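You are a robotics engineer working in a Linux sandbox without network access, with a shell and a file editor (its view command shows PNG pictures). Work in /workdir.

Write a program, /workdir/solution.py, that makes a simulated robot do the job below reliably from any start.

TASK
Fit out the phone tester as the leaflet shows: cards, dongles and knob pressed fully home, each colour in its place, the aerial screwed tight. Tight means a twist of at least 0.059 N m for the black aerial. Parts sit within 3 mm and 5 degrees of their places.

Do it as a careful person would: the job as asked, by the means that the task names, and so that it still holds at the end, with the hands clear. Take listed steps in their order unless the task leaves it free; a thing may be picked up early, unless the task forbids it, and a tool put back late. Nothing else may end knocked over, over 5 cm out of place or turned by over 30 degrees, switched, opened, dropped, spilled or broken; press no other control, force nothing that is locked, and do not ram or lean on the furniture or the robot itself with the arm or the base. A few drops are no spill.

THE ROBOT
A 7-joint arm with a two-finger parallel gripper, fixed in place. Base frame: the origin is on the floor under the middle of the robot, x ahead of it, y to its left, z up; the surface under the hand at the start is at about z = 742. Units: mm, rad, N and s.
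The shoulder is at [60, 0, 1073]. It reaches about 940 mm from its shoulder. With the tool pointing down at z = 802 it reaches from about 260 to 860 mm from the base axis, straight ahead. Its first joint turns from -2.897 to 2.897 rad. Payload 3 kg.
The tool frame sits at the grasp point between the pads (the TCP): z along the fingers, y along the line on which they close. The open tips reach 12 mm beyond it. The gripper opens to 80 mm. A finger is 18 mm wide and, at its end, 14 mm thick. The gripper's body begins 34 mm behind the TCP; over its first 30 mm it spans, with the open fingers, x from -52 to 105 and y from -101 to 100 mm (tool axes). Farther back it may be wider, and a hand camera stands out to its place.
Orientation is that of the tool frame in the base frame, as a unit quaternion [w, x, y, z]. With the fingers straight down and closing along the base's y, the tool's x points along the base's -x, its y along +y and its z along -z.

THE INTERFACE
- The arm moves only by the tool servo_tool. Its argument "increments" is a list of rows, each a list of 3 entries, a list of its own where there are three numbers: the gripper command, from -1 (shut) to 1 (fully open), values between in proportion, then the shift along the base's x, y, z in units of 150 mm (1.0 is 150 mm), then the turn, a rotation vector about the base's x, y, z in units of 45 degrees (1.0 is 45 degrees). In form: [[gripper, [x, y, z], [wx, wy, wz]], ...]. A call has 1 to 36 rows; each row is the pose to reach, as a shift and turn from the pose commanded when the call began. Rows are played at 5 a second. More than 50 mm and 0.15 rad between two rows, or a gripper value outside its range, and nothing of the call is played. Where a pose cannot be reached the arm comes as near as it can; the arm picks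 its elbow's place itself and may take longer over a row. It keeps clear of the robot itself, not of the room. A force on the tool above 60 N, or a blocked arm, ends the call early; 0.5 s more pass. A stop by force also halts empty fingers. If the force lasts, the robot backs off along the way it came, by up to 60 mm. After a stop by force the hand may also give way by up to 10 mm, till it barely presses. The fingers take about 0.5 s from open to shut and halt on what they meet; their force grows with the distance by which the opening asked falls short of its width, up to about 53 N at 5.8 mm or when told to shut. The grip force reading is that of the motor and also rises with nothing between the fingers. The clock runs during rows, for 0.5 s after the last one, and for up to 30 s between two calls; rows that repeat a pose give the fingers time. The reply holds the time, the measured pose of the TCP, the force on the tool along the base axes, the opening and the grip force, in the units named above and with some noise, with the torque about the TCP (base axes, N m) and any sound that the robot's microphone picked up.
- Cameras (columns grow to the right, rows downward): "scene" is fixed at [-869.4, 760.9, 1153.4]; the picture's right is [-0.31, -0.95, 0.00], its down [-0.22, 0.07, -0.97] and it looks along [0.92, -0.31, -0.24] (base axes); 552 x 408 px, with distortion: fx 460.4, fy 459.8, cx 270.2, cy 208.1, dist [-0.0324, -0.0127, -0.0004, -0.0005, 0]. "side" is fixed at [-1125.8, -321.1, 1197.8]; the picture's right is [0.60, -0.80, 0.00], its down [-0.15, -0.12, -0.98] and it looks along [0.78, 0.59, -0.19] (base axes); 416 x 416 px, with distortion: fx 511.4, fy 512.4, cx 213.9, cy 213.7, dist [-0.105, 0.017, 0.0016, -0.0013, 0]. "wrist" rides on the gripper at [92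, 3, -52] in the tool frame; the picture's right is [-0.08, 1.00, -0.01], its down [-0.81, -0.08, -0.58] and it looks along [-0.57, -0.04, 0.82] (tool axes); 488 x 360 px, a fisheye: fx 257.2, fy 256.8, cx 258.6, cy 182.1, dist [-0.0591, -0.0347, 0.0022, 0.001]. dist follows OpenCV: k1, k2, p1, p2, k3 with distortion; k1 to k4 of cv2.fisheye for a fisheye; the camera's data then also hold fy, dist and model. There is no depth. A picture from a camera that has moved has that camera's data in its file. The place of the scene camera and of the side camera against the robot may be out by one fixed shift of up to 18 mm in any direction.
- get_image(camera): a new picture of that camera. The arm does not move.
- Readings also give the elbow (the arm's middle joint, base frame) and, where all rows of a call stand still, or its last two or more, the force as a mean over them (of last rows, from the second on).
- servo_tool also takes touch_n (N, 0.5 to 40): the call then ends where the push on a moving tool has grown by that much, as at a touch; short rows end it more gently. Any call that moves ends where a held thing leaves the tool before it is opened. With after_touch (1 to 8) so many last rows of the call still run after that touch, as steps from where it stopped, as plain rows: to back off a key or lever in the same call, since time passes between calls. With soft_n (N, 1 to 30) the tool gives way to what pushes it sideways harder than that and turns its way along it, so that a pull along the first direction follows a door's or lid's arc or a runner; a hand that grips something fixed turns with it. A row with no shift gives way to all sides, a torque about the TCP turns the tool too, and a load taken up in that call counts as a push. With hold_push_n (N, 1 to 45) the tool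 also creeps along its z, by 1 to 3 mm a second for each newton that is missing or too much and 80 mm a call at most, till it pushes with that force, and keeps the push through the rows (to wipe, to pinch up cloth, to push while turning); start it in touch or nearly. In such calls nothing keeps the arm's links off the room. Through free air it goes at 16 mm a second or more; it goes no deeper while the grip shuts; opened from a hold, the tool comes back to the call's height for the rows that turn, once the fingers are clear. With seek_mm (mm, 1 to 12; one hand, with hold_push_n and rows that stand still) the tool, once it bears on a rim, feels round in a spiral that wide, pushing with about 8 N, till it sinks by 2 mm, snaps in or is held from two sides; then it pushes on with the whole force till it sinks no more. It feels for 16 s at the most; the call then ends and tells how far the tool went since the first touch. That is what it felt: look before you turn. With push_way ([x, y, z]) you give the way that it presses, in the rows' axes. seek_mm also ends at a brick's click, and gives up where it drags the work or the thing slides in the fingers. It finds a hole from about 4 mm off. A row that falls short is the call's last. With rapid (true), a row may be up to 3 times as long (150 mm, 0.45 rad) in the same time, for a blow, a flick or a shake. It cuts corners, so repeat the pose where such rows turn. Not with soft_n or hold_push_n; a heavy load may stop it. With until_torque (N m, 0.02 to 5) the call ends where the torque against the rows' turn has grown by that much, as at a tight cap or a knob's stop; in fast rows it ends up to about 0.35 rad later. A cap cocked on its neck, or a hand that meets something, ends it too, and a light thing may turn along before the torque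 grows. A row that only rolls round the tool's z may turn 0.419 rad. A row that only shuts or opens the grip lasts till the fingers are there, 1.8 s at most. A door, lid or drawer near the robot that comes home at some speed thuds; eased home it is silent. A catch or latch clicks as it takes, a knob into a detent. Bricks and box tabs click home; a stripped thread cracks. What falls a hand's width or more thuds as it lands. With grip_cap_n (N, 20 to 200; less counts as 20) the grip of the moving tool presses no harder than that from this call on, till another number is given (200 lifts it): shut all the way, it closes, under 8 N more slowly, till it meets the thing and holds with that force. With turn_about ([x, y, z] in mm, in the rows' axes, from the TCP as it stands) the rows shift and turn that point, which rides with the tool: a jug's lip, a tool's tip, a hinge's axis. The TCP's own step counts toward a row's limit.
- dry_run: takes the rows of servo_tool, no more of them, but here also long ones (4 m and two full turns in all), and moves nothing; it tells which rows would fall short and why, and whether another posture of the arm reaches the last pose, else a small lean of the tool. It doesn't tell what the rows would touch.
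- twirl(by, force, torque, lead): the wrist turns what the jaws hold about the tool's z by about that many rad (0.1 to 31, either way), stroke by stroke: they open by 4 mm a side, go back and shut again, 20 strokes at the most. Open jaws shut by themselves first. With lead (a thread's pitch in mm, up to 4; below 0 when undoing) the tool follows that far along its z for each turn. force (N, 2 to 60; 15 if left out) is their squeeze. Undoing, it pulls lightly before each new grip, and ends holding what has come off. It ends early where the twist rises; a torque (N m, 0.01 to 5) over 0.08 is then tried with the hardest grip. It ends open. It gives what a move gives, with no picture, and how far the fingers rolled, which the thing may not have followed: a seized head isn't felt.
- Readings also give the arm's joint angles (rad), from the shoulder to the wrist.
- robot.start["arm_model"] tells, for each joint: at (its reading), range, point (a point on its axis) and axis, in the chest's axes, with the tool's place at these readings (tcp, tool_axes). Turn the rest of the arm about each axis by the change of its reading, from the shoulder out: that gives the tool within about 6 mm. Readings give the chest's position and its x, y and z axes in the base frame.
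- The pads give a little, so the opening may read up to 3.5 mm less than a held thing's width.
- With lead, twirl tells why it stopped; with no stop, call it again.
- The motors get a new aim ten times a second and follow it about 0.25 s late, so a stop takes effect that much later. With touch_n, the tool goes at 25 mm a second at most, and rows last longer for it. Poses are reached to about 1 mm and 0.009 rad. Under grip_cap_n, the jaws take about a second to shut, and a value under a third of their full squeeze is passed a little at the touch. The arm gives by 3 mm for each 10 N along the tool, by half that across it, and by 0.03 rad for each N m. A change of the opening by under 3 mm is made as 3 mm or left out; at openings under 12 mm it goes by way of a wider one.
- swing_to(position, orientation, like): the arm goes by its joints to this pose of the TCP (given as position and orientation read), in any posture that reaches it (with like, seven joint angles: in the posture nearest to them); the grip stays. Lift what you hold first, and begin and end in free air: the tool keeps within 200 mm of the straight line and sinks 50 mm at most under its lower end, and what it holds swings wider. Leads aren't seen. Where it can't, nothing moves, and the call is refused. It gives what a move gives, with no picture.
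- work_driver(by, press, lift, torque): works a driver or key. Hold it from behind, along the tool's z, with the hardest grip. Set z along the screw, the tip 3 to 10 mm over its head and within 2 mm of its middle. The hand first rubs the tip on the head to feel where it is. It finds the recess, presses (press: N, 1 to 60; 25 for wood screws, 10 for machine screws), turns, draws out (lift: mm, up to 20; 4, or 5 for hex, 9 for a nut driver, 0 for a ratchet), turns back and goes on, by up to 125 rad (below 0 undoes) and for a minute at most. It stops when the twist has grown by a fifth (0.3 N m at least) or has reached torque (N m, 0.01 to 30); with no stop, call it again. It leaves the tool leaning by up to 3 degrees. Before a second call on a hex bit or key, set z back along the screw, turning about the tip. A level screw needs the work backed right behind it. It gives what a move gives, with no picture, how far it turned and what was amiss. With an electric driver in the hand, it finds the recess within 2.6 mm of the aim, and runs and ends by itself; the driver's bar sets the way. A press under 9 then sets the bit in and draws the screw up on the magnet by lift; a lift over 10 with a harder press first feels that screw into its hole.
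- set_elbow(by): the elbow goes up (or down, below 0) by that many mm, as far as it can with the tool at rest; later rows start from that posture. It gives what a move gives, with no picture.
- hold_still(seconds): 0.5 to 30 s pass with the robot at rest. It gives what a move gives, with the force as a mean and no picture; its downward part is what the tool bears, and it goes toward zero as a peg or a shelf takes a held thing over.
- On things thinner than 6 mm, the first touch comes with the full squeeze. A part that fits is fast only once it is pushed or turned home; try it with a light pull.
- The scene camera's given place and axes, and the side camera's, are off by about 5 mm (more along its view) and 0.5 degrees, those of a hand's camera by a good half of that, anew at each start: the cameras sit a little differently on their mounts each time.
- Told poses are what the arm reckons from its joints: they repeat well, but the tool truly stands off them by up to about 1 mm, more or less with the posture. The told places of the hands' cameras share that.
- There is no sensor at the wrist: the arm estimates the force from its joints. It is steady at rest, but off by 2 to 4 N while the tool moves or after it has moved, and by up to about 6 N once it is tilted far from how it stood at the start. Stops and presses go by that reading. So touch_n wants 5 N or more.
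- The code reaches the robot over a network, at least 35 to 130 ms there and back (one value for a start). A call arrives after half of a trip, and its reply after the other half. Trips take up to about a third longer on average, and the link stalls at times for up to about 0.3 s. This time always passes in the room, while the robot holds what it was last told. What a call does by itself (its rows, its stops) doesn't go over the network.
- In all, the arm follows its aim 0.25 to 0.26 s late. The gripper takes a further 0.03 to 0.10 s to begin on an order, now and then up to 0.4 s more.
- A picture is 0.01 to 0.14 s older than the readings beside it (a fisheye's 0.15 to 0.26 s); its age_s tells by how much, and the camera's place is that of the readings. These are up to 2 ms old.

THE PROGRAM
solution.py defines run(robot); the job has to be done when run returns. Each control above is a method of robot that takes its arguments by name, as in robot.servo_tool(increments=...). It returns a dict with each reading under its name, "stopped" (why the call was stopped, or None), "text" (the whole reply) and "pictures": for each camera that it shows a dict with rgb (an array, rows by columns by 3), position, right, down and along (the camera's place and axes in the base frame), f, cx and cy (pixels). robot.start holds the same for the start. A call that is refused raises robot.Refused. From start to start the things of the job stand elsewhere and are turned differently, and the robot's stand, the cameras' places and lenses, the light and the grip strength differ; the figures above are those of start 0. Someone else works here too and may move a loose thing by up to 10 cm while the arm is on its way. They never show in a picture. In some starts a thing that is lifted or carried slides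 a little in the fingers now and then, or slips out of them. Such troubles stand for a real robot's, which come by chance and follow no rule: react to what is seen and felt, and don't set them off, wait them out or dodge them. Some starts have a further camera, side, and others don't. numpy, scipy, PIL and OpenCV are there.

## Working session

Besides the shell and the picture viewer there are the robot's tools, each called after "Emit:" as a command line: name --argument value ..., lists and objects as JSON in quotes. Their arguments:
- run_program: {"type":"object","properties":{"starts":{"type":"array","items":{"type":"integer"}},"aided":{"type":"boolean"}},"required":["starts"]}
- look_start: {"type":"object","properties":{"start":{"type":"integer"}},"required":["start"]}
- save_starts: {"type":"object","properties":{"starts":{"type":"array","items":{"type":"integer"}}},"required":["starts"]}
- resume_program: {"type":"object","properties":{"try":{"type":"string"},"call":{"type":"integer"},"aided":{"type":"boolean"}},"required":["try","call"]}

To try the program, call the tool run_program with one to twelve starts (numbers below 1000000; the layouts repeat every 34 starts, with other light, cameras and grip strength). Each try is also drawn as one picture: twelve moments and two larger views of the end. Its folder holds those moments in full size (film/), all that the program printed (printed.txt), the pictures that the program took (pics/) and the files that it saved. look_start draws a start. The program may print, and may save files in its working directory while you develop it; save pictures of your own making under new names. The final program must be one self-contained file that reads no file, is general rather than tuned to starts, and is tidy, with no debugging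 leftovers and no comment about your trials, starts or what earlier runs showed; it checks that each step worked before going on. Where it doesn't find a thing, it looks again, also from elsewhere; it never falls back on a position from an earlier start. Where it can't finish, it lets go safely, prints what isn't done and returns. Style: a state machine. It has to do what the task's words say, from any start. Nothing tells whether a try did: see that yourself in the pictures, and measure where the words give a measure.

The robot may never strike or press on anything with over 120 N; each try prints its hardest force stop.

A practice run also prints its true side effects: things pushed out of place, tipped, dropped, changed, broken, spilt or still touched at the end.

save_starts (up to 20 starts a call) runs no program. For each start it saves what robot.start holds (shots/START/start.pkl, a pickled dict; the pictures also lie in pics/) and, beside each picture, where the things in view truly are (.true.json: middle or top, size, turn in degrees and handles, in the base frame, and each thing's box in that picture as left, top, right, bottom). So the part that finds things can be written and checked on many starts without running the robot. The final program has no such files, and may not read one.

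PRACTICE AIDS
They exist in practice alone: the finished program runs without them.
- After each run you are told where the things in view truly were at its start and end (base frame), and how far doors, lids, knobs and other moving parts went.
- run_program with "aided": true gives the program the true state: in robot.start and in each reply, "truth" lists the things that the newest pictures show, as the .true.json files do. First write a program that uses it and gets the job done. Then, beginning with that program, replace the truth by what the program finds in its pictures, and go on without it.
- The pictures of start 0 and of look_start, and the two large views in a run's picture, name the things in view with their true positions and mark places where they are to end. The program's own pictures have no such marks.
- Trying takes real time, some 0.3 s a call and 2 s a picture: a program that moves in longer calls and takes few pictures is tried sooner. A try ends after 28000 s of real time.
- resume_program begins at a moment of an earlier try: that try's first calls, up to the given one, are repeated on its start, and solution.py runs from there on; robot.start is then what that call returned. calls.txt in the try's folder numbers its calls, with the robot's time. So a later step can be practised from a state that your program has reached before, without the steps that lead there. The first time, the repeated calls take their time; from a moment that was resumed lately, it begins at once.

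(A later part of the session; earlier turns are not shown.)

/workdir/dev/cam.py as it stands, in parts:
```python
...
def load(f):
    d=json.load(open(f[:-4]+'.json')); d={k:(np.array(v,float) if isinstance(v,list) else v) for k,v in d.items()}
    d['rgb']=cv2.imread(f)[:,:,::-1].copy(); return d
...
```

```bash
cd /workdir && cat src/00_head.py src/10_geometry.py src/20_models.py
```

```text
"""Fits out the phone tester as its leaflet shows: cards, dongles, knob, aerial.

Everything is found with the wrist camera, by fitting the outlines of simple solids to the
pictures. A state machine (class Job, at the end) takes the parts one by one, and checks each
step by sight, force, depth or sound. Units: mm, rad, N and s.
"""
import itertools
from dataclasses import dataclass, replace
from enum import Enum, auto

import cv2
import numpy as np
from scipy.optimize import linear_sum_assignment
from scipy.spatial.transform import Rotation

UP = np.array([0.0, 0.0, 1.0])
QUARTER = np.pi / 2
DEG = np.pi / 180


class Setback(Exception):
    """A step did not work out."""


# ---------------------------------------------------------------------------------------------
# Geometry
# ---------------------------------------------------------------------------------------------

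def rotation(vector):
    return cv2.Rodrigues(np.array(vector, float))[0]


def rotation_vector(axes):
    return Rotation.from_matrix(axes).as_rotvec()


def wrap(angle):
    return (angle + np.pi) % (2 * np.pi) - np.pi


def length(vectors):
    return np.linalg.norm(vectors, axis=-1)


def unit(vectors):
    return vectors / (length(vectors)[..., None] + 1e-9)


def towards(heading):
    return np.stack([np.cos(heading), np.sin(heading), np.zeros_like(heading)], axis=-1)


def bearing(vector):
    return float(np.arctan2(vector[1], vector[0]))


def swing(start, end):
    """The rotation vector of the shortest turn from one direction to another."""
    across = np.cross(start, end)
    return unit(across) * np.arctan2(length(across), np.dot(start, end))


@dataclass(frozen=True, eq=False)
class Pose:
    """A frame. Coordinates in it are nominal ones, which its scale turns into mm."""
    origin: np.ndarray
    axes: np.ndarray
    scale: float = 1.0

    @staticmethod
    def level(origin, yaw=0.0, scale=1.0):
        return Pose(np.array(origin, float), rotation(yaw * UP), scale)

    @property
    def yaw(self):
        return bearing(self.axes[:, 0])

    def world(self, points):
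        return self.origin + self.scale * np.asarray(points, float) @ self.axes.T

    def local(self, points):
        return (points - self.origin) @ self.axes / self.scale

    def child(self, offset=(0, 0, 0), yaw=0.0):
        return Pose(self.world(offset), self.axes @ rotation(yaw * UP), self.scale)

    def shifted(self, shift):
        return replace(self, origin=self.origin + shift)

    def raised(self, height):
        return self.shifted(height * UP)

    def nudged(self, step):
        """Moved by (shift, rotation vector, growth), all in its own axes."""
        return Pose(self.origin + self.axes @ step[:3], self.axes @ rotation(step[3:6]),
                    self.scale * (1 + step[6]))

    def carrying(self, inner):
        """The pose of something that is given in this frame."""
        return Pose(self.origin + self.axes @ inner.origin, self.axes @ inner.axes, inner.scale)

    def within(self, outer):
        """This pose, given in another frame."""
        return Pose((self.origin - outer.origin) @ outer.axes, outer.axes.T @ self.axes, self.scale)


@dataclass(frozen=True, eq=False)
class Edges:
    """Points on edges. tone weighs the colour step from outside to inside; zero takes any."""
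    points: np.ndarray
    along: np.ndarray
    outward: np.ndarray
    tone: np.ndarray

    @staticmethod
    def of(points, along, outward, tone):
        return Edges(*(np.broadcast_to(np.asarray(column, float), np.shape(points))
                       for column in (points, along, outward, tone)))

    @staticmethod
    def line(start, end, outward, tone, spacing):
        start, end = np.array(start, float), np.array(end, float)
        count = int(np.clip(length(end - start) / spacing, 2, 24))
        shares = np.arange(1, count + 1)[:, None] / (count + 1)
        return Edges.of(start + shares * (end - start), unit(end - start), outward, tone)

    @staticmethod
    def polygon(corners, height, tone, spacing):
        """A level polygon whose corners run anticlockwise."""
        corners = [np.array([x, y, height], float) for x, y in corners]
        return Edges.join(Edges.line(a, b, unit(np.cross(b - a, UP)), tone, spacing)
                          for a, b in zip(corners, corners[1:] + corners[:1]))

    @staticmethod
    def join(several):
        columns = zip(*((e.points, e.along, e.outward, e.tone) for e in several))
        return Edges(*(np.vstack(column) for column in columns))

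    def only(self, keep):
        return Edges(self.points[keep], self.along[keep], self.outward[keep], self.tone[keep])


ANY_TONE = (0, 0, 0)
DARKER = (-0.4, -0.4, -0.2)


def rectangle(x, y, width, depth):
    return [(x + i * width / 2, y + j * depth / 2) for i, j in ((-1, -1), (1, -1), (1, 1), (-1, 1))]


class Box:
    def __init__(self, xs, ys, zs):
        self.low, self.high = np.sort(np.array([xs, ys, zs], float), axis=1).T
        self.middle, self.half = (self.low + self.high) / 2, (self.high - self.low) / 2

    @staticmethod
    def upright(width, depth, foot, top, x=0.0, y=0.0):
        return Box((x - width / 2, x + width / 2), (y - depth / 2, y + depth / 2), (foot, top))

    def distance(self, points):
        beyond = np.abs(points - self.middle) - self.half
        return length(np.maximum(beyond, 0)) + np.minimum(beyond.max(axis=-1), 0)

    def surface(self, spacing):
        ticks = [np.linspace(a, b, int((b - a) / spacing) + 2) for a, b in zip(self.low, self.high)]
        points = np.stack(np.meshgrid(*ticks), axis=-1).reshape(-1, 3)
        return points[self.distance(points) > -1e-6]

    def hides(self, eye, points, margin):
        rays = points - eye + 1e-9
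        first, second = (self.low - margin - eye) / rays, (self.high + margin - eye) / rays
        enter, leave = np.minimum(first, second).max(-1), np.maximum(first, second).min(-1)
        return (enter < leave) & (enter < 1) & (leave > 0)

    def outline(self, eye, tone=ANY_TONE, spacing=2.5):
        lines, basis = [], np.eye(3)
        for axis, i, j in itertools.product(range(3), (-1, 1), (-1, 1)):
            one, other = i * basis[axis - 1], j * basis[axis - 2]
            middle = self.middle + (one + other) * self.half
            if ((eye - middle) @ one > 0) != ((eye - middle) @ other > 0):
                half = basis[axis] * self.half
                lines.append(Edges.line(middle - half, middle + half, one + other, tone, spacing))
        return Edges.join(lines)


class Cylinder(Box):
    """An upright cylinder, which may taper. It hides what its bounding box hides."""

    def __init__(self, radius, foot, top, top_radius=None):
        super().__init__((-radius, radius), (-radius, radius), (foot, top))
        self.ends = ((radius, foot), (top_radius or radius, top))

    def surface(self, spacing):
        ring = towards(np.arange(12) * np.pi / 6)
        foot, top = (radius * ring + height * UP for radius, height in self.ends)
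        return np.linspace(foot, top, int(2 * self.half[2] / spacing) + 2).reshape(-1, 3)

    def outline(self, eye, tone=ANY_TONE, spacing=2.5):
        lines = []
        for (radius, height), face in zip(self.ends, (-1, 1)):
            ring = towards(np.arange(0, 2 * np.pi, spacing / radius))
            ring = ring[(ring @ eye > radius) != (face * (eye[2] - height) > 0)]
            lines.append(Edges.of(radius * ring + height * UP, np.cross(UP, ring),
                                  ring + face * UP, tone))
        if length(eye[:2]) > 2 * self.half[0]:
            for side in (-1, 1):
                out = towards(bearing(eye) + side * np.arccos(self.half[0] / length(eye[:2])))
                foot, top = (radius * out + height * UP for radius, height in self.ends)
                lines.append(Edges.line(foot, top, out, tone, spacing))
        return Edges.join(lines)


@dataclass(frozen=True, eq=False)
class Body:
    """Solids at a pose."""
    pose: Pose
    solids: tuple

    def surface(self, spacing=5.0):
        return self.pose.world(np.vstack([solid.surface(spacing) for solid in self.solids]))

    def distance(self, points):
        points = self.pose.local(points)
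        return self.pose.scale * np.min([solid.distance(points) for solid in self.solids], axis=0)

    def hides(self, eye, points, margin=1.5):
        eye, points = self.pose.local(eye), self.pose.local(points)
        return np.any([solid.hides(eye, points, margin) for solid in self.solids], axis=0)


def outline_of(solids, tone=ANY_TONE, spacing=2.5):
    """A function that gives the outline of these solids as an eye sees it."""
    def outline(eye):
        lines = []
        for solid in solids:
            edges = solid.outline(eye, tone, spacing)
            for other in solids:
                if other is not solid:
                    edges = edges.only(~other.hides(eye, edges.points, 0.2))
            lines.append(edges)
        return Edges.join(lines)
    return outline


# ---------------------------------------------------------------------------------------------
# The things of the job at their nominal size. Each frame has its origin under the thing's middle.
# ---------------------------------------------------------------------------------------------

ROUGH_BENCH_HEIGHT = 742.0

# The tester: x runs along its rows of sockets, y from the dongles' row to the cards' row.
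BOARD = 26.2
BOARD_SIZE = (192.0, 122.0)
COLUMNS = (-76.0, -40.0, -4.0, 32.0)
CARD_ROW, DONGLE_ROW = 30.0, -34.0
SHAFT, STUD = (74.0, -30.0), (74.0, 36.0)
CARD_SOCKETS = tuple(Box.upright(9.2, 37.7, BOARD, BOARD + 9.4, x, CARD_ROW) for x in COLUMNS)
USB_SOCKETS = tuple(Box.upright(11.2, 18.7, BOARD, BOARD + 10.2, x, DONGLE_ROW) for x in COLUMNS)
TESTER = (Box.upright(200, 130, 0, BOARD), Box.upright(240, 24, 0, 5),
          Box.upright(118, 38, 0, BOARD + 9.4, -22, CARD_ROW),
          Box.upright(120, 19, 0, BOARD + 10.2, -22, DONGLE_ROW),
          Box.upright(8, 8, 0, BOARD + 16.5, *SHAFT), Box.upright(8, 8, 0, BOARD + 15, *STUD))

# The racks: y runs along the row of seats.
SEATS = (-69.0, -23.0, 23.0, 69.0)
CARD_RACK = (Box.upright(56, 184, 0, 24),)
DONGLE_RACK = (Box.upright(40, 184, 0, 18),)
AERIAL_STAND = (Cylinder(15, 0, 5),)

# The leaflet: x runs along its foot; its drawings are given on the leaning sheet.
LEAFLET_SLOPE = 60 * DEG
SHEET = (Box((-224, 224), (0, 325), (-2, 0)),)
PLAN_MIDDLE, PLAN_SCALE = (134.75, 73.5), 0.6
DARK_DRAWINGS = (rectangle(*PLAN_MIDDLE, 119.5, 78),
                 [(-99, 81), (-99, 69), (1, 23), (46, 66), (46, 78), (-55, 122)],
                 [(-212, 218), (-142, 188), (-112, 215), (-112, 223), (-177, 252)])


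@dataclass(frozen=True, eq=False)
class Kind:
    """A kind of part. It stands along z, and is widest along x; a card's tab is at +x."""
    name: str
    solids: tuple
    grip_height: float   # of the grasp point over the part's foot
    widths: tuple        # between the jaws, when they close along y and along x
    rest: float          # height of its foot over the bench where it waits,
    mouth: float         # where it first meets its place on the tester,
    home: float          # and where it is fully home
    rack: tuple = ()

    @property
    def is_round(self):
        return self.widths[0] == self.widths[1]

    @property
    def top(self):
        return self.solids[0].high[2]


CARD_BAR = Box((-19.5, 19.5), (-3.5, 3.5), (36, 46))
CARD_TAB = Box((13.5, 20.5), (-3.6, 3.6), (34, 49.3))
CARD = Kind("card", (CARD_BAR, CARD_TAB, Box.upright(38, 1.6, 9, 36), Box.upright(30, 1.6, 0, 9)),
            42.5, (7.0, 40.0), 4.0, BOARD + 9.4, BOARD + 1.0, CARD_RACK)
DONGLE = Kind("dongle", (Box.upright(17.6, 8.6, 10, 49.3), Box.upright(12, 4.5, 0, 10)),
              43.0, (9.0, 18.0), 6.5, BOARD + 10.2, BOARD + 0.8, DONGLE_RACK)
KNOB = Kind("knob", (Cylinder(11, 13.5, 16, 9.7), Cylinder(11, 0, 13.5)),
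            17.5, (21.5, 21.5), 0.0, BOARD + 16.5, BOARD + 4.5)
AERIAL = Kind("aerial", (Cylinder(4.8, 34, 78, 4.4), Cylinder(6, 9, 31), Cylinder(6.8, 0, 9)),
              68.0, (8.5, 8.5), 5.0, BOARD + 15.0, BOARD + 6.0)
THREAD_START = BOARD + 8.8
THREAD_PITCH = 0.7

CARD_COLOURS = {"green": (35, 115, 55), "red": (170, 35, 45),
                "black": (35, 35, 38), "blue": (35, 75, 170)}
DONGLE_COLOURS = {"yellow": (225, 185, 40), "orange": (230, 105, 40),
                  "white": (230, 230, 225), "purple": (115, 55, 170)}


def top_rim(box, tone, spacing):
    return Edges.polygon(rectangle(*box.middle[:2], *2 * box.half[:2]), box.high[2], tone, spacing)


def tester_outline(eye):
    """The blue board has little red in it, and more blue than its chips."""
    lines = [Edges.polygon(rectangle(0, 0, *BOARD_SIZE), BOARD, (-1, 0, 0), 9)]
    for x, slot, usb in zip(COLUMNS, CARD_SOCKETS, USB_SOCKETS):
        rim = top_rim(slot, (1, 0, 0), 3)
        lines += [rim.only(((eye - rim.points) * rim.outward).sum(axis=1) < 0),
                  top_rim(usb, (1, 0, 0), 3),
                  Edges.polygon(rectangle(x + 14.8, 3.8, 12.6, 12.5), BOARD, (1, 0, -1), 4)]
    edges = Edges.join(lines)
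    covered = np.any([box.hides(eye, edges.points, 1) for box in CARD_SOCKETS + USB_SOCKETS], axis=0)
    return edges.only(~covered | (edges.points[:, 2] > BOARD + 1))


def sheet_of(leaflet):
    return replace(leaflet, axes=leaflet.axes @ rotation((LEAFLET_SLOPE, 0, 0)))


def leaflet_outline(_eye):
    flat = Edges.join(Edges.polygon(corners, 0, DARKER, 6) for corners in DARK_DRAWINGS)
    lean = rotation((LEAFLET_SLOPE, 0, 0)).T
    return Edges(flat.points @ lean, flat.along @ lean, flat.outward @ lean, flat.tone)


def fingers(opening):
    inner = opening / 2
    steps = (((0, 14), (-6, 11.5)), ((3, 20), (-14, -6)), ((3, 26), (-36, -14)))
    return tuple(Box((-9.5, 9.5), side * (inner + np.array(ys)), zs)
                 for side in (-1, 1) for ys, zs in steps)


PALM = (Box((-22, 22), (-97, 97), (-42, -35)), Box((-32, 32), (-101, 101), (-100, -41)))
WRIST = (Box((-52, 0), (-101, 101), (-100, -45)), Box((-58, 58), (-58, 58), (-260, -100)))
```

```bash
cd /workdir && cat src/30_vision.py src/40_finders.py
```

```text
# ---------------------------------------------------------------------------------------------
# Pictures, and the fitting of outlines to them
# ---------------------------------------------------------------------------------------------

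def tool_pose(reading):
    w, x, y, z = reading["orientation"]
    return Pose(np.array(reading["position"], float), Rotation.from_quat([x, y, z, w]).as_matrix())


def told_camera(picture):
    axes = np.array([picture["right"], picture["down"], picture["along"]], float).T
    return Pose(np.array(picture["position"], float), Rotation.from_matrix(axes).as_matrix())


def blurred(image, sigma):
    return cv2.GaussianBlur(image, (0, 0), sigma)


def sample(image, pixels):
    """The image's values at these (column, row) places, which form a table."""
    return cv2.remap(image, np.ascontiguousarray(pixels, np.float32), None, cv2.INTER_LINEAR)


class Mount:
    """How far the wrist camera sits off its told place, as a step for Pose.nudged."""

    def __init__(self):
        self.error = np.zeros(7)


class View:
    """A picture of the wrist camera, with the hand as it stood."""

    def __init__(self, picture, tool, opening, mount):
        self.rgb = np.asarray(picture["rgb"], np.float32)
        self.told, self.tool, self.mount = told_camera(picture), tool, mount
        self.focal = np.array([picture["f"], picture.get("fy", picture["f"])])
        self.centre = np.array([picture["cx"], picture["cy"]])
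        self.lens = np.append(np.asarray(picture["dist"], float)[3::-1], 1.0)
        self.hand = Body(tool, fingers(opening) + PALM)
        lit = cv2.findNonZero((blurred(self.rgb.max(axis=2), 1.5) > 30).astype(np.uint8))
        field = np.zeros(self.rgb.shape[:2], np.float32)
        if lit is not None:
            cv2.fillConvexPoly(field, cv2.convexHull(lit), 1.0)
        self.field = cv2.erode(field, np.ones((9, 9)), borderValue=0)

    @property
    def camera(self):
        return self.told.nudged(self.mount.error)

    @property
    def eye(self):
        return self.camera.origin

    def project(self, points):
        points = self.camera.local(points)
        angle = np.arctan2(length(points[..., :2]), points[..., 2])
        radius = angle * np.polyval(self.lens, np.minimum(angle, 1.2) ** 2)
        return self.centre + self.focal * unit(points[..., :2]) * radius[..., None]

    def sees(self, points, screens=()):
        pixels = self.project(points)
        seen = sample(self.field, pixels if pixels.ndim == 3 else pixels[None]) > 0.5
        seen = seen.reshape(points.shape[:-1])
        for body in (self.hand, *screens):
            seen[seen] = ~body.hides(self.eye, points[seen])
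        return seen

    def colours(self, points):
        """The colours at a list or a table of points."""
        pixels = self.project(points)
        return sample(self.rgb, pixels if pixels.ndim == 3 else pixels[None]).reshape(points.shape)


def edge_strength(step, tone):
    """How well colour steps from outside to inside agree with the tones that are expected."""
    return np.where(tone.any(axis=-1), (step * tone).sum(axis=-1), length(step) / 1.5)


class Trace:
    """The visible part of an outline in one view, and the picture's edges next to it."""
    FAINT = 6.0

    def __init__(self, view, pose, outline, screens=()):
        edges = outline(pose.local(view.eye))
        self.view, self.edges = view, edges.only(view.sees(pose.world(edges.points), screens))
        self.pixels = self.project(pose)
        along = unit(self.project(pose, 0.2 * self.edges.along) - self.pixels)
        outward = self.project(pose, 0.2 * self.edges.outward) - self.pixels
        normals = along[:, ::-1] * (-1, 1)
        self.normals = normals * np.sign((normals * outward).sum(axis=1))[:, None]
        self.targets, self.found = self.pixels, np.zeros(len(self.pixels), bool)

    def project(self, pose, offset=0.0):
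        return self.view.project(pose.world(self.edges.points + offset))

    def scores(self, pose, steps, blur):
        """How much edge the outline lies on after each of these steps."""
        thin = slice(None, None, len(self.pixels) // 120 + 1)
        slopes = np.array([self.project(pose.nudged(1e-3 * way)) - self.project(pose)
                           for way in np.eye(7)])[:, thin] / 1e-3
        pixels = self.project(pose)[thin] + np.tensordot(steps, slopes, 1)
        image, across = blurred(self.view.rgb, blur), (blur + 0.3) * self.normals[thin]
        step = sample(image, pixels - across) - sample(image, pixels + across)
        strength = edge_strength(step, self.edges.tone[thin])
        return (strength / (np.abs(strength) + 25) * sample(self.view.field, pixels)).sum(axis=1)

    def snap(self, reach):
        """Finds the best edge within reach (px) of each point."""
        offsets = np.arange(-reach - 1, reach + 1.01, 0.25)
        lines = self.pixels[:, None] + offsets[:, None] * self.normals[:, None]
        along = (self.normals[:, ::-1] * (-1, 1))[:, None]
        profile = sum(sample(self.view.rgb, lines + k * along) for k in (-1, 0, 1)) / 3
        strength = edge_strength(profile[:, :-6] - profile[:, 6:], self.edges.tone[:, None])
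        before, here, after = strength[:, :-2], strength[:, 1:-1], strength[:, 2:]
        offsets = offsets[4:-4]
        peaks = np.where((here >= before) & (here > after) & (here > self.FAINT), here, 0)
        best = np.arange(len(peaks)), (peaks / (1 + (2 * offsets / reach) ** 2)).argmax(axis=1)
        bend = np.minimum(before[best] - 2 * here[best] + after[best], -1e-6)
        offset = offsets[best[1]] + np.clip(0.125 * (before[best] - after[best]) / bend, -0.2, 0.2)
        self.targets, self.found = self.pixels + offset[:, None] * self.normals, peaks[best] > 0
        return self

    def misses(self, pose):
        return ((self.project(pose) - self.targets) * self.normals).sum(axis=1)[self.found]


def doubt(x=0.0, y=0.0, z=0.0, roll=0.0, pitch=0.0, yaw=0.0, size=0.0):
    """How far a pose may be out, in its own axes; angles in degrees."""
    return np.array([x, y, z, roll * DEG, pitch * DEG, yaw * DEG, size])


def robust_step(misses, spread, tolerance):
    """The step that makes misses(step) small, given the spread that is expected of it."""
    ways = np.diag(spread)[spread > 0]
    amounts = np.zeros(len(ways))
    for _ in range(5):
        now = misses(amounts @ ways)
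        slopes = np.array([misses(amounts @ ways + 0.01 * way) - now for way in ways]) / 0.01
        weighted = slopes * 2 / (1 + (now / tolerance) ** 2)
        amounts -= np.linalg.solve(weighted @ slopes.T + np.eye(len(ways)), weighted @ now + amounts)
    return amounts @ ways


@dataclass(eq=False)
class Fit:
    pose: Pose
    traces: list

    @property
    def support(self):
        """The share of the visible outline that lies on edges of the pictures."""
        hits = sum((np.abs(trace.misses(self.pose)) < 1).sum() for trace in self.traces)
        return hits / max(sum(len(trace.pixels) for trace in self.traces), 15)


def traces_of(views, pose, outline, screens):
    traces = (Trace(view, pose, outline, screens) for view in views)
    return [trace for trace in traces if len(trace.pixels)]


def search(views, guess, outline, spread, screens=()):
    """The step from the guess at which the outline lies best, by a search that narrows."""
    traces = traces_of(views, guess, outline, screens)
    draws, best = np.random.default_rng(0), np.zeros((1, 7))
    for width, blur in ((2.2, 2.0), (0.7, 1.5), (0.3, 1.0), (0.12, 0.7)):
        tries = best[draws.integers(len(best), size=2500)] + draws.uniform(-width, width, (2500, 7))
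        tries = np.vstack([best, tries]) * (spread > 0)
        score = sum(trace.scores(guess, tries * spread, blur) for trace in traces)
        best = tries[np.argsort(0.2 * length(tries) ** 2 - score)[:25]]
    return best[0] * spread


def fit(views, guess, outline, spread, screens=(), wide=False):
    """Fits an outline to the views. wide: the guess may be out by more than a few pixels."""
    pose = guess.nudged(search(views, guess, outline, spread, screens)) if wide else guess
    start = pose
    for reach in (3.5, 2.5, 1.5):
        traces = [trace.snap(reach) for trace in traces_of(views, pose, outline, screens)]
        if traces:
            pose = start.nudged(robust_step(
                lambda step: np.concatenate([t.misses(start.nudged(step)) for t in traces]),
                spread, reach / 4))
    return Fit(pose, traces)


def calibrate(traces, tester, mount):
    """Corrects the camera's mount from traces of the tester, and gives the tester's pose."""
    def misses(step):
        mount.error = step[7:]
        return np.concatenate([trace.misses(tester.nudged(step[:7])) for trace in traces])

    spread = np.concatenate([doubt(20, 20, 20, yaw=5, size=0.1), doubt(1, 1, 1, 0.12, 0.12, 0.12)])
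    step = robust_step(misses, spread, 0.7)
    mount.error = step[7:]
    return tester.nudged(step[:7])


class Chart:
    """A grid of points on a plane, on which views can be laid out true to scale."""

    def __init__(self, pose, half_width, half_depth, cell):
        xs, ys = (np.arange(-half, half + cell / 2, cell) for half in (half_width, half_depth))
        self.pose, self.cell = pose, cell
        self.points = pose.world(np.stack([*np.meshgrid(xs, ys), np.zeros((len(ys), len(xs)))], -1))

    def stencil(self, patches, yaw, size):
        """Draws (corners, value) patches about their origin; gives the drawing and its extent."""
        turn = size * rotation(yaw * UP)[:2, :2] / self.cell
        outlines = [np.array(corners) @ turn.T for corners, _ in patches]
        half = np.ceil(np.abs(np.vstack(outlines)).max(axis=0)).astype(int) + 1
        drawing, extent = np.zeros((2, *(2 * half[::-1] + 1)), np.float32)
        for corners, (_, value) in zip(outlines, patches):
            corners = [np.round(16 * (corners + half)).astype(np.int32)]
            cv2.fillPoly(drawing, corners, float(value), shift=4)
            cv2.fillPoly(extent, corners, 1.0, shift=4)
        return drawing, extent

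    def likeness(self, image, seen, patches, yaw=0.0, size=1.0):
        """The correlation of the seen image with the patches, placed at each point."""
        def summed(values, weights):
            return cv2.filter2D(values, -1, weights, borderType=cv2.BORDER_CONSTANT)

        drawing, extent = self.stencil(patches, yaw, size)
        seen = seen.astype(np.float32)
        image = image.astype(np.float32) * seen
        count = np.maximum(summed(seen, extent), 1)
        mean, drawn = summed(image, extent) / count, summed(seen, drawing) / count
        variance = np.maximum(summed(image ** 2, extent) / count - mean ** 2, 0) + 50
        drawn_variance = np.maximum(summed(seen, drawing ** 2) / count - drawn ** 2, 0) + 0.01
        match = (summed(image, drawing) / count - mean * drawn) / np.sqrt(variance * drawn_variance)
        return match * np.minimum(1.25 * count / extent.sum(), 1)

    def peak(self, scores, yaw=0.0, size=1.0):
        """The best score and the level pose that it stands for."""
        cell = np.unravel_index(scores.argmax(), scores.shape)
        return scores[cell], Pose.level(self.points[cell], self.pose.yaw + yaw, self.pose.scale * size)


def best_of(scored):
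    return max(scored, key=lambda entry: entry[0])


# ---------------------------------------------------------------------------------------------
# Finding the things
# ---------------------------------------------------------------------------------------------

def spot_tester(view):
    """A rough pose of the tester, a dark board with two rows of pale sockets, or None."""
    camera = view.camera
    level = ROUGH_BENCH_HEIGHT + BOARD + 5
    middle = camera.origin + camera.axes[:, 2] * (level - camera.origin[2]) / camera.axes[2, 2]
    chart = Chart(Pose.level(middle), 510, 510, 3)
    red, seen = blurred(view.colours(chart.points)[..., 0], 0.9), view.sees(chart.points)
    case = [(rectangle(0, 0, 235, 165), 1), (rectangle(0, 0, *BOARD_SIZE), 0)]
    sockets = [(rectangle(0, 0, 176, 108), 0)] + [
        (rectangle(*box.middle[:2], *2 * box.half[:2]), 1) for box in CARD_SOCKETS + USB_SOCKETS]
    _, rough = best_of(chart.peak(chart.likeness(red, seen, case, yaw) / 2
                                  + chart.likeness(red, seen, sockets, yaw), yaw)
                       for yaw in np.arange(0, 360, 7.5) * DEG)
    found = fit([view], rough.raised(-BOARD - 5), tester_outline,
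                doubt(6, 6, 5, yaw=3, size=0.05), wide=True)
    return found.pose if found.support > 0.5 else None


def find_rack(views, tester, solids, screens):
    """The fit of a dark block of this shape on the bench."""
    width, depth, height = 2 * solids[0].half
    patches = [(rectangle(0, 0, width + 24, depth + 24), 1), (rectangle(0, 0, width, depth), 0)]
    chart = Chart(tester.child((0, 0, height - 4)), 360, 240, 3)
    seen = np.array([view.sees(chart.points, screens) for view in views])
    shades = np.array([view.colours(chart.points).min(axis=2) for view in views])
    palest = (shades * seen).max(axis=0)
    _, rough = best_of(chart.peak(chart.likeness(palest, seen.any(axis=0), patches, yaw), yaw)
                       for yaw in np.arange(-90, 90, 6) * DEG)
    return fit(views, rough.child((0, 0, 4 - height)), outline_of(solids, DARKER, 5),
               doubt(4, 4, 0.3, yaw=2), screens, wide=True)


def find_leaflet(views, tester, screens):
    """The fit of the leaflet, which stands behind the tester, by its dark drawings."""
    patches = [(rectangle(0, 145, 440, 270), 1)] + [(corners, 0) for corners in DARK_DRAWINGS]
    scored = []
    for back, yaw in itertools.product(range(60, 261, 25), np.arange(-24, 25, 8) * DEG):
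        stand = replace(tester, scale=1.0).child((0, back, 0), yaw)
        chart = Chart(sheet_of(stand).child((0, 138, 0)), 420, 156, 6)
        shade = views[0].colours(chart.points).mean(axis=2)
        seen = views[0].sees(chart.points, screens)
        on_bench = np.abs(chart.points[..., 2] - tester.origin[2]) < 16
        for size in (0.85, 0.93, 1.01, 1.09):
            score, pose = chart.peak(chart.likeness(shade, seen, patches, 0, size) * on_bench, 0, size)
            scored.append((score, pose))
    pose = best_of(scored)[1]
    eye = views[0].eye
    stretch = (tester.origin[2] - eye[2]) / (pose.origin[2] - eye[2])
    pose = Pose(eye + stretch * (pose.origin - eye), pose.axes, pose.scale * stretch)
    return fit(views, pose, leaflet_outline, doubt(5, 5, 1, yaw=3, size=0.03), screens, wide=True)


def lattice(xs, ys, zs):
    """Points that fill a block, given by its extent along each axis."""
    ticks = [np.unique(np.linspace(np.min(span), np.max(span), 5)) for span in (xs, ys, zs)]
    return np.stack(np.meshgrid(*ticks), axis=-1).reshape(-1, 3)


def colour_at(views, points, screens=()):
    colours = np.vstack([view.colours(points)[view.sees(points, screens)] for view in views])
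    if len(colours) < 5:
        raise Setback("a colour could not be seen")
    return np.median(colours, axis=0)


def name_colours(colours, white, palette):
    """Gives each colour its own name from the palette."""
    def features(rgb):
        logs = np.log(np.array(rgb, float) + 15)
        brightness = logs.mean(axis=1, keepdims=True)
        return np.hstack([logs - brightness, 0.5 * (brightness - brightness.mean())])

    cost = length(features(235 * np.array(colours) / white)[:, None]
                  - features(list(palette.values()))) ** 2
    rows, names = linear_sum_assignment(cost)
    if cost[rows, names].sum() > 0.55 * cost.mean() * len(rows):
        raise Setback("the colours could not be told apart")
    return [list(palette)[name] for name in names]


def tab_turn(views, card, height, screens=()):
    """0 if the white tab is at the +x end of this card's top, else half a turn."""
    ends = [colour_at(views, card.child(yaw=turn).world(lattice((15.5, 18.5), (-1.5, 1.5), height)),
                      screens).min() for turn in (0, np.pi)]
    return 0.0 if ends[0] > ends[1] else np.pi


def read_plan(view, leaflet):
    """From the leaflet's view from above: the paper's white, (colour, turn) of the card in each
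    column, and the colour of the dongle in each column."""
    sheet = sheet_of(leaflet)
    plan = replace(sheet.child((*PLAN_MIDDLE, 0)), scale=sheet.scale * PLAN_SCALE)
    border = Edges.polygon(rectangle(0, 0, 199, 130), 0, DARKER, 8)
    found = fit([view], plan, lambda _eye: border, doubt(2, 2, 2, yaw=0.5), wide=True)
    if found.support < 0.6:
        raise Setback("the leaflet's view from above was not found")
    plan = found.pose
    white = colour_at([view], plan.world(lattice((-80, 80), (-88, -74), 0)))
    cards = [plan.child((x, CARD_ROW, 0), QUARTER) for x in COLUMNS]
    bars = [colour_at([view], card.world(lattice((-10, 10), (-1, 1), 0))) for card in cards]
    caps = [colour_at([view], plan.child((x, DONGLE_ROW, 0)).world(lattice((-2, 2), (-5, 5), 0)))
            for x in COLUMNS]
    turns = [QUARTER + tab_turn([view], card, 0) for card in cards]
    return (white, list(zip(name_colours(bars, white, CARD_COLOURS), turns)),
            name_colours(caps, white, DONGLE_COLOURS))
```

```bash
cd /workdir && cat dev/build.sh dev/cam.py dev/base.py dev/sheet.py dev/t5.py dev/mkexp.py; ls runs; python3 -c "
import json;print(json.dumps(json.load(open('shots/20/pics/000_wrist.true.json')))[:3000])"; ls shots/20/pics
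```

```text
#!/bin/bash
cd /workdir; cat src/*.py > dev/sol.py; cat src/*.py $1 > solution.py; python3 -c "import ast;ast.parse(open('/workdir/solution.py').read())"
import numpy as np, cv2, json, glob, pickle
from scipy.spatial.transform import Rotation as Rot
def load(f):
    d=json.load(open(f[:-4]+'.json')); d={k:(np.array(v,float) if isinstance(v,list) else v) for k,v in d.items()}
    d['rgb']=cv2.imread(f)[:,:,::-1].copy(); return d
def proj(c,P,cal=np.zeros(6)):
    A=np.array([c['right'],c['down'],c['along']])
    X=((np.asarray(P,float)-c['position'])@A.T-cal[:3])@Rot.from_rotvec(cal[3:]).as_matrix()
    r=np.hypot(X[...,0],X[...,1])+1e-9; t=np.arctan2(r,X[...,2]); k=c['dist']; t2=t*t
    td=t*(1+t2*(k[0]+t2*(k[1]+t2*(k[2]+t2*k[3]))))
    td=np.where(t>1.25,10,td)
    return np.stack([c['f']*td*X[...,0]/r+c['cx'],c['fy']*td*X[...,1]/r+c['cy']],-1)
def ortho(c,o,a,b,ra,rb,res,cal=np.zeros(6)):
    A,B=np.meshgrid(np.arange(ra[0],ra[1],res),np.arange(rb[1],rb[0],-res))
    uv=proj(c,o+A[...,None]*a+B[...,None]*b,cal).astype(np.float32)
    return cv2.remap(c['rgb'],uv[...,0],uv[...,1],cv2.INTER_CUBIC)
def grid(im,ra,rb,res,st=10):
    im=im.copy(); ov=im.copy()
    for x in range(int(np.ceil(ra[0]/st))*st,int(ra[1]),st):
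        X=int((x-ra[0])/res); cv2.line(ov,(X,0),(X,9999),(255,255,0),1); cv2.putText(im,str(x),(X+1,10),0,0.35,(255,0,0),1);cv2.putText(ov,str(x),(X+1,10),0,0.35,(255,0,0),1)
    for y in range(int(np.ceil(rb[0]/st))*st,int(rb[1]),st):
        Y=int((rb[1]-y)/res); cv2.line(ov,(0,Y),(9999,Y),(255,255,0),1); cv2.putText(im,str(y),(0,Y-1),0,0.35,(255,0,0),1);cv2.putText(ov,str(y),(0,Y-1),0,0.35,(255,0,0),1)
    return cv2.addWeighted(im,.8,ov,.2,0)
def truth(s):
    th={}
    for f in glob.glob(f'/workdir/shots/{s}/pics/*.true.json'):
        for t in json.load(open(f))['things']: th[t['name']]=t
    return th
def save(f,im): cv2.imwrite(f,np.ascontiguousarray(im[:,:,::-1]))
import numpy as np, cv2, pickle, time
from scipy.spatial.transform import Rotation as Rot

def quat_R(q): return Rot.from_quat([q[1],q[2],q[3],q[0]]).as_matrix()
def down(psi,pitch=0.0):
    """tool down, camera looking towards heading psi; pitch>0 raises the gaze"""
    return Rot.from_euler('z',psi).as_matrix()@Rot.from_euler('y',-pitch).as_matrix()@np.diag([-1.,1,-1])
def wrap(a): return (a+np.pi)%(2*np.pi)-np.pi
class Arm:
    def __init__(s,robot):
        s.r=robot; s.last=robot.start
        s.g=1.0 if s.last['width']>70 else (-1 if s.last['finger_force']>10 else s.last['width']/40-1)
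    @property
    def p(s): return np.array(s.last['position'],float)
    @property
    def R(s): return quat_R(s.last['orientation'])
    @property
    def psi(s):
        y=s.R[:,1]; g=np.arctan2(s.p[1],s.p[0]-60)-s.last['joint angles'][6]
        return g+wrap(np.arctan2(-y[0],y[1])-g)
    def move(s,p=None,H=None,w=None,step=45,hold=0,**kw):
        d=np.zeros(3) if p is None else np.array(p,float)-s.p
        if w is not None: s.g=float(np.clip(w/40-1,-1,1))
        dpsi=0 if H is None else H[0]-s.psi
        tilt=np.zeros(3) if H is None else Rot.from_matrix(down(s.psi,H[1])@s.R.T).as_rotvec()
        n=int(max(1,np.ceil(np.linalg.norm(d)/step),np.ceil(np.hypot(dpsi,np.linalg.norm(tilt))/0.14)))
        rows=[[s.g,list(d*i/n/150),list((Rot.from_euler('z',dpsi*i/n)*Rot.from_rotvec(tilt*i/n)).as_rotvec()/(np.pi/4))] for i in range(1,n+1)]
        rows+=rows[-1:]*hold
        s.last=s.r.servo_tool(increments=rows,**kw)
        return s.last
    def by(s,d,**kw): return s.move(s.p+d,**kw)
    def fine(s,p,H):
        s.move(p,H,hold=1); s.move(p,H,hold=1)
    def pic(s,cam='wrist'):
        r=s.r.get_image(camera=cam); return r['pictures'][cam]
def station(truth):
    th={t['name']:t for t in truth}
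    c=np.array([t['centre'] for n,t in th.items() if 'card' in n]); d=np.array([t['centre'] for n,t in th.items() if 'dongle' in n])
    cm,dm=c.mean(0),d.mean(0); u=dm-cm; u[2]=0; u/=np.linalg.norm(u); v=np.array([-u[1],u[0],0])
    m=(cm+dm)/2; m[2]=th['silver knob']['foot_top_z'][0]
    return th,m,u,v
import cv2,sys,numpy as np
out,cols,sc=sys.argv[1],int(sys.argv[2]),float(sys.argv[3])
ims=[]
for f in sys.argv[4:]:
    im=cv2.imread(f)
    if 'wrist' in f: im=im[::-1,::-1]
    im=cv2.resize(im,None,fx=sc,fy=sc,interpolation=cv2.INTER_CUBIC).copy()
    cv2.putText(im,f.split('/')[-1][:-4],(5,18),0,0.55,(0,255,255),1); ims.append(im)
h=max(i.shape[0] for i in ims); w=max(i.shape[1] for i in ims)
ims=[np.pad(i,((0,h-i.shape[0]),(0,w-i.shape[1]),(0,0))) for i in ims]
while len(ims)%cols: ims.append(ims[0]*0)
cv2.imwrite(out,np.vstack([np.hstack(ims[i:i+cols]) for i in range(0,len(ims),cols)]))
from sol import *; import pickle,time; from cam import truth; from base import station
for s in range(34):
    st=pickle.load(open(f'/workdir/shots/{s}/start.pkl','rb')); th,m,u,v=station(truth(s).values()); T=m+5*u+20*v
    V=View(st['pictures']['wrist'],tool_pose(st),st['width'],Mount()); t=time.time(); p=spot_tester(V)
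    vis=V.sees(T+26*UP+lattice((-90,90),(-55,55),0)@np.array([u,v,UP])).mean()
    print(s,vis,None if p is None else ((p.origin-T).round(),round(wrap(p.yaw-bearing(u))/DEG,1),round(p.scale/th['black aerial']['size'][2]*78,2),round(fit([V],p,tester_outline,doubt(1,1,1)).support,2)),round(time.time()-t,1))
import pickle,sys
q,cal=pickle.load(open(f'/workdir/dev/cal{sys.argv[1]}.pkl','rb'))
head=f'''
Q=np.array({q.tolist()}); S=Q[4]
Z=np.array([0,0,1.]); U=np.array([np.cos(Q[3]),np.sin(Q[3]),0]); V=np.cross(Z,U); PSI=Q[3]+np.pi/2
T=lambda a,b,c,dz=0:Q[:3]+S*(a*U+b*V+c*Z)+dz*Z
P=lambda a,b,c:Q[:3]+(a-5)*U+(b-20)*V+(c-26.2*S)*Z
H=lambda d,p=0:(PSI+np.radians(d),p)
KEYS=('time_s','position','orientation','ft_force','moment','width','finger_force','joint angles','elbow','chest position','chest axes','text','pictures','truth','stopped','mean force',"joints allow a turn about the tool's z of")
def show(a,tag='',r=None):
    r=r or a.last; B=np.array([U,V,Z])
    print(tag,'t',r['time_s'],(B@(r['position']-Q[:3])).round(1),'tilt',np.degrees(B@a.R[:,2])[:2].round(1),'F',(B@r.get('mean force',r['ft_force'])).round(1),'M',(B@r['moment']).round(2),'w',r['width'],r['finger_force'],r['stopped'] or '',{{k:v for k,v in r.items() if k not in KEYS}} or '')
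'''
b=open('/workdir/dev/base.py').read().replace("            print(s.last['text'])\n","").replace("        s.log('mv'+str(p.round(1)))\n","")
open('/workdir/solution.py','w').write(b+head+sys.stdin.read())
003_start11
004_start0
005_start13
006_start20
006_start22
006_start3
006_start8
007_start20
008_start20
009_start20
010_start20
011_start20
012_start20
013_start20
{"time_s": 0.0, "things": [{"name": "green test card", "centre": [83.0, 593.0, 767.0], "size": [7.0, 40.0, 49.0], "yaw": 91.0, "tilt": 1, "foot_top_z": [742.0, 792.0], "box": [335, 162, 347, 196]}, {"name": "red test card", "centre": [84.0, 548.0, 767.0], "size": [7.0, 40.0, 49.0], "yaw": -89.0, "tilt": 1, "foot_top_z": [742.0, 792.0], "box": [307, 161, 316, 197]}, {"name": "black test card", "centre": [84.0, 501.0, 767.0], "size": [7.0, 40.0, 49.0], "yaw": -89.0, "tilt": 1, "foot_top_z": [742.0, 792.0], "box": [275, 163, 281, 199]}, {"name": "blue test card", "centre": [82.0, 640.0, 767.0], "size": [7.0, 40.0, 49.0], "yaw": -89.0, "tilt": 1, "foot_top_z": [742.0, 792.0], "box": [362, 162, 375, 196]}, {"name": "yellow dongle", "centre": [453.0, 601.0, 770.0], "size": [9.0, 18.0, 50.0], "yaw": 91.0, "tilt": 0, "foot_top_z": [745.0, 794.0], "box": [307, 298, 316, 314]}, {"name": "orange dongle", "centre": [452.0, 647.0, 770.0], "size": [9.0, 18.0, 50.0], "yaw": 91.0, "tilt": 0, "foot_top_z": [745.0, 794.0], "box": [325, 296, 335, 313]}, {"name": "white dongle", "centre": [454.0, 508.0, 770.0], "size": [9.0, 18.0, 50.0], "yaw": 91.0, "tilt": 0, "foot_top_z": [745.0, 794.0], "box": [271, 299, 277, 315]}, {"name": "purple dongle", "centre": [453.0, 554.0, 770.0], "size": [9.0, 18.0, 50.0], "yaw": 91.0, "tilt": 0, "foot_top_z": [745.0, 794.0], "box": [290, 298, 296, 316]}, {"name": "black aerial", "centre": [310.0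, 455.0, 782.0], "size": [14.0, 14.0, 78.0], "yaw": 1.0, "tilt": 0, "foot_top_z": [743.0, 822.0], "box": [247, 260, 255, 295]}, {"name": "silver knob", "centre": [338.0, 400.0, 746.0], "size": [22.0, 22.0, 16.0], "yaw": -155.0, "tilt": 0, "foot_top_z": [738.0, 754.0], "box": [221, 265, 231, 276]}]}
000_scene.json
000_scene.png
000_scene.true.json
000_side.json
000_side.png
000_side.true.json
000_wrist.json
000_wrist.png
000_wrist.true.json
```

View /workdir/start0/pics/000_wrist.png

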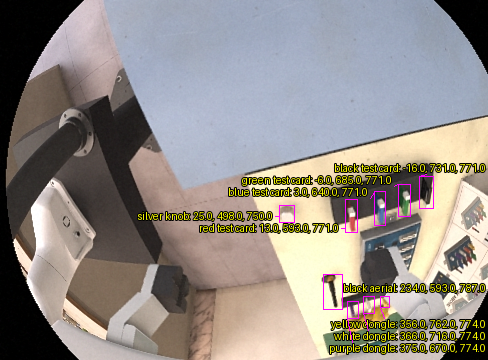

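```bash
cd /workdir && ls runs/006_start20/pics | head -60 | tr '\n' ' '; python3 dev/sheet.py v/a.png 4 0.95 $(ls runs/006_start20/pics/*wrist.png | sed -n '2p;4p;6p;8p;13p;15p;17p;21p;23p;24p;25p;27p')
```

```text
000_scene.json 000_scene.png 000_side.json 000_side.png 000_wrist.json 000_wrist.png 002_wrist.json 002_wrist.png 004_wrist.json 004_wrist.png 007_wrist.json 007_wrist.png 009_wrist.json 009_wrist.png 012_wrist.json 012_wrist.png 014_wrist.json 014_wrist.png 016_wrist.json 016_wrist.png 019_wrist.json 019_wrist.png 021_wrist.json 021_wrist.png 024_wrist.json 024_wrist.png 026_wrist.json 026_wrist.png 029_wrist.json 029_wrist.png 031_wrist.json 031_wrist.png 033_wrist.json 033_wrist.png 036_wrist.json 036_wrist.png 040_wrist.json 040_wrist.png 042_wrist.json 042_wrist.png 044_wrist.json 044_wrist.png 047_wrist.json 047_wrist.png 049_wrist.json 049_wrist.png 052_wrist.json 052_wrist.png 055_wrist.json 055_wrist.png 058_wrist.json 058_wrist.png 060_wrist.json 060_wrist.png 062_wrist.json 062_wrist.png 065_wrist.json 065_wrist.png 
```

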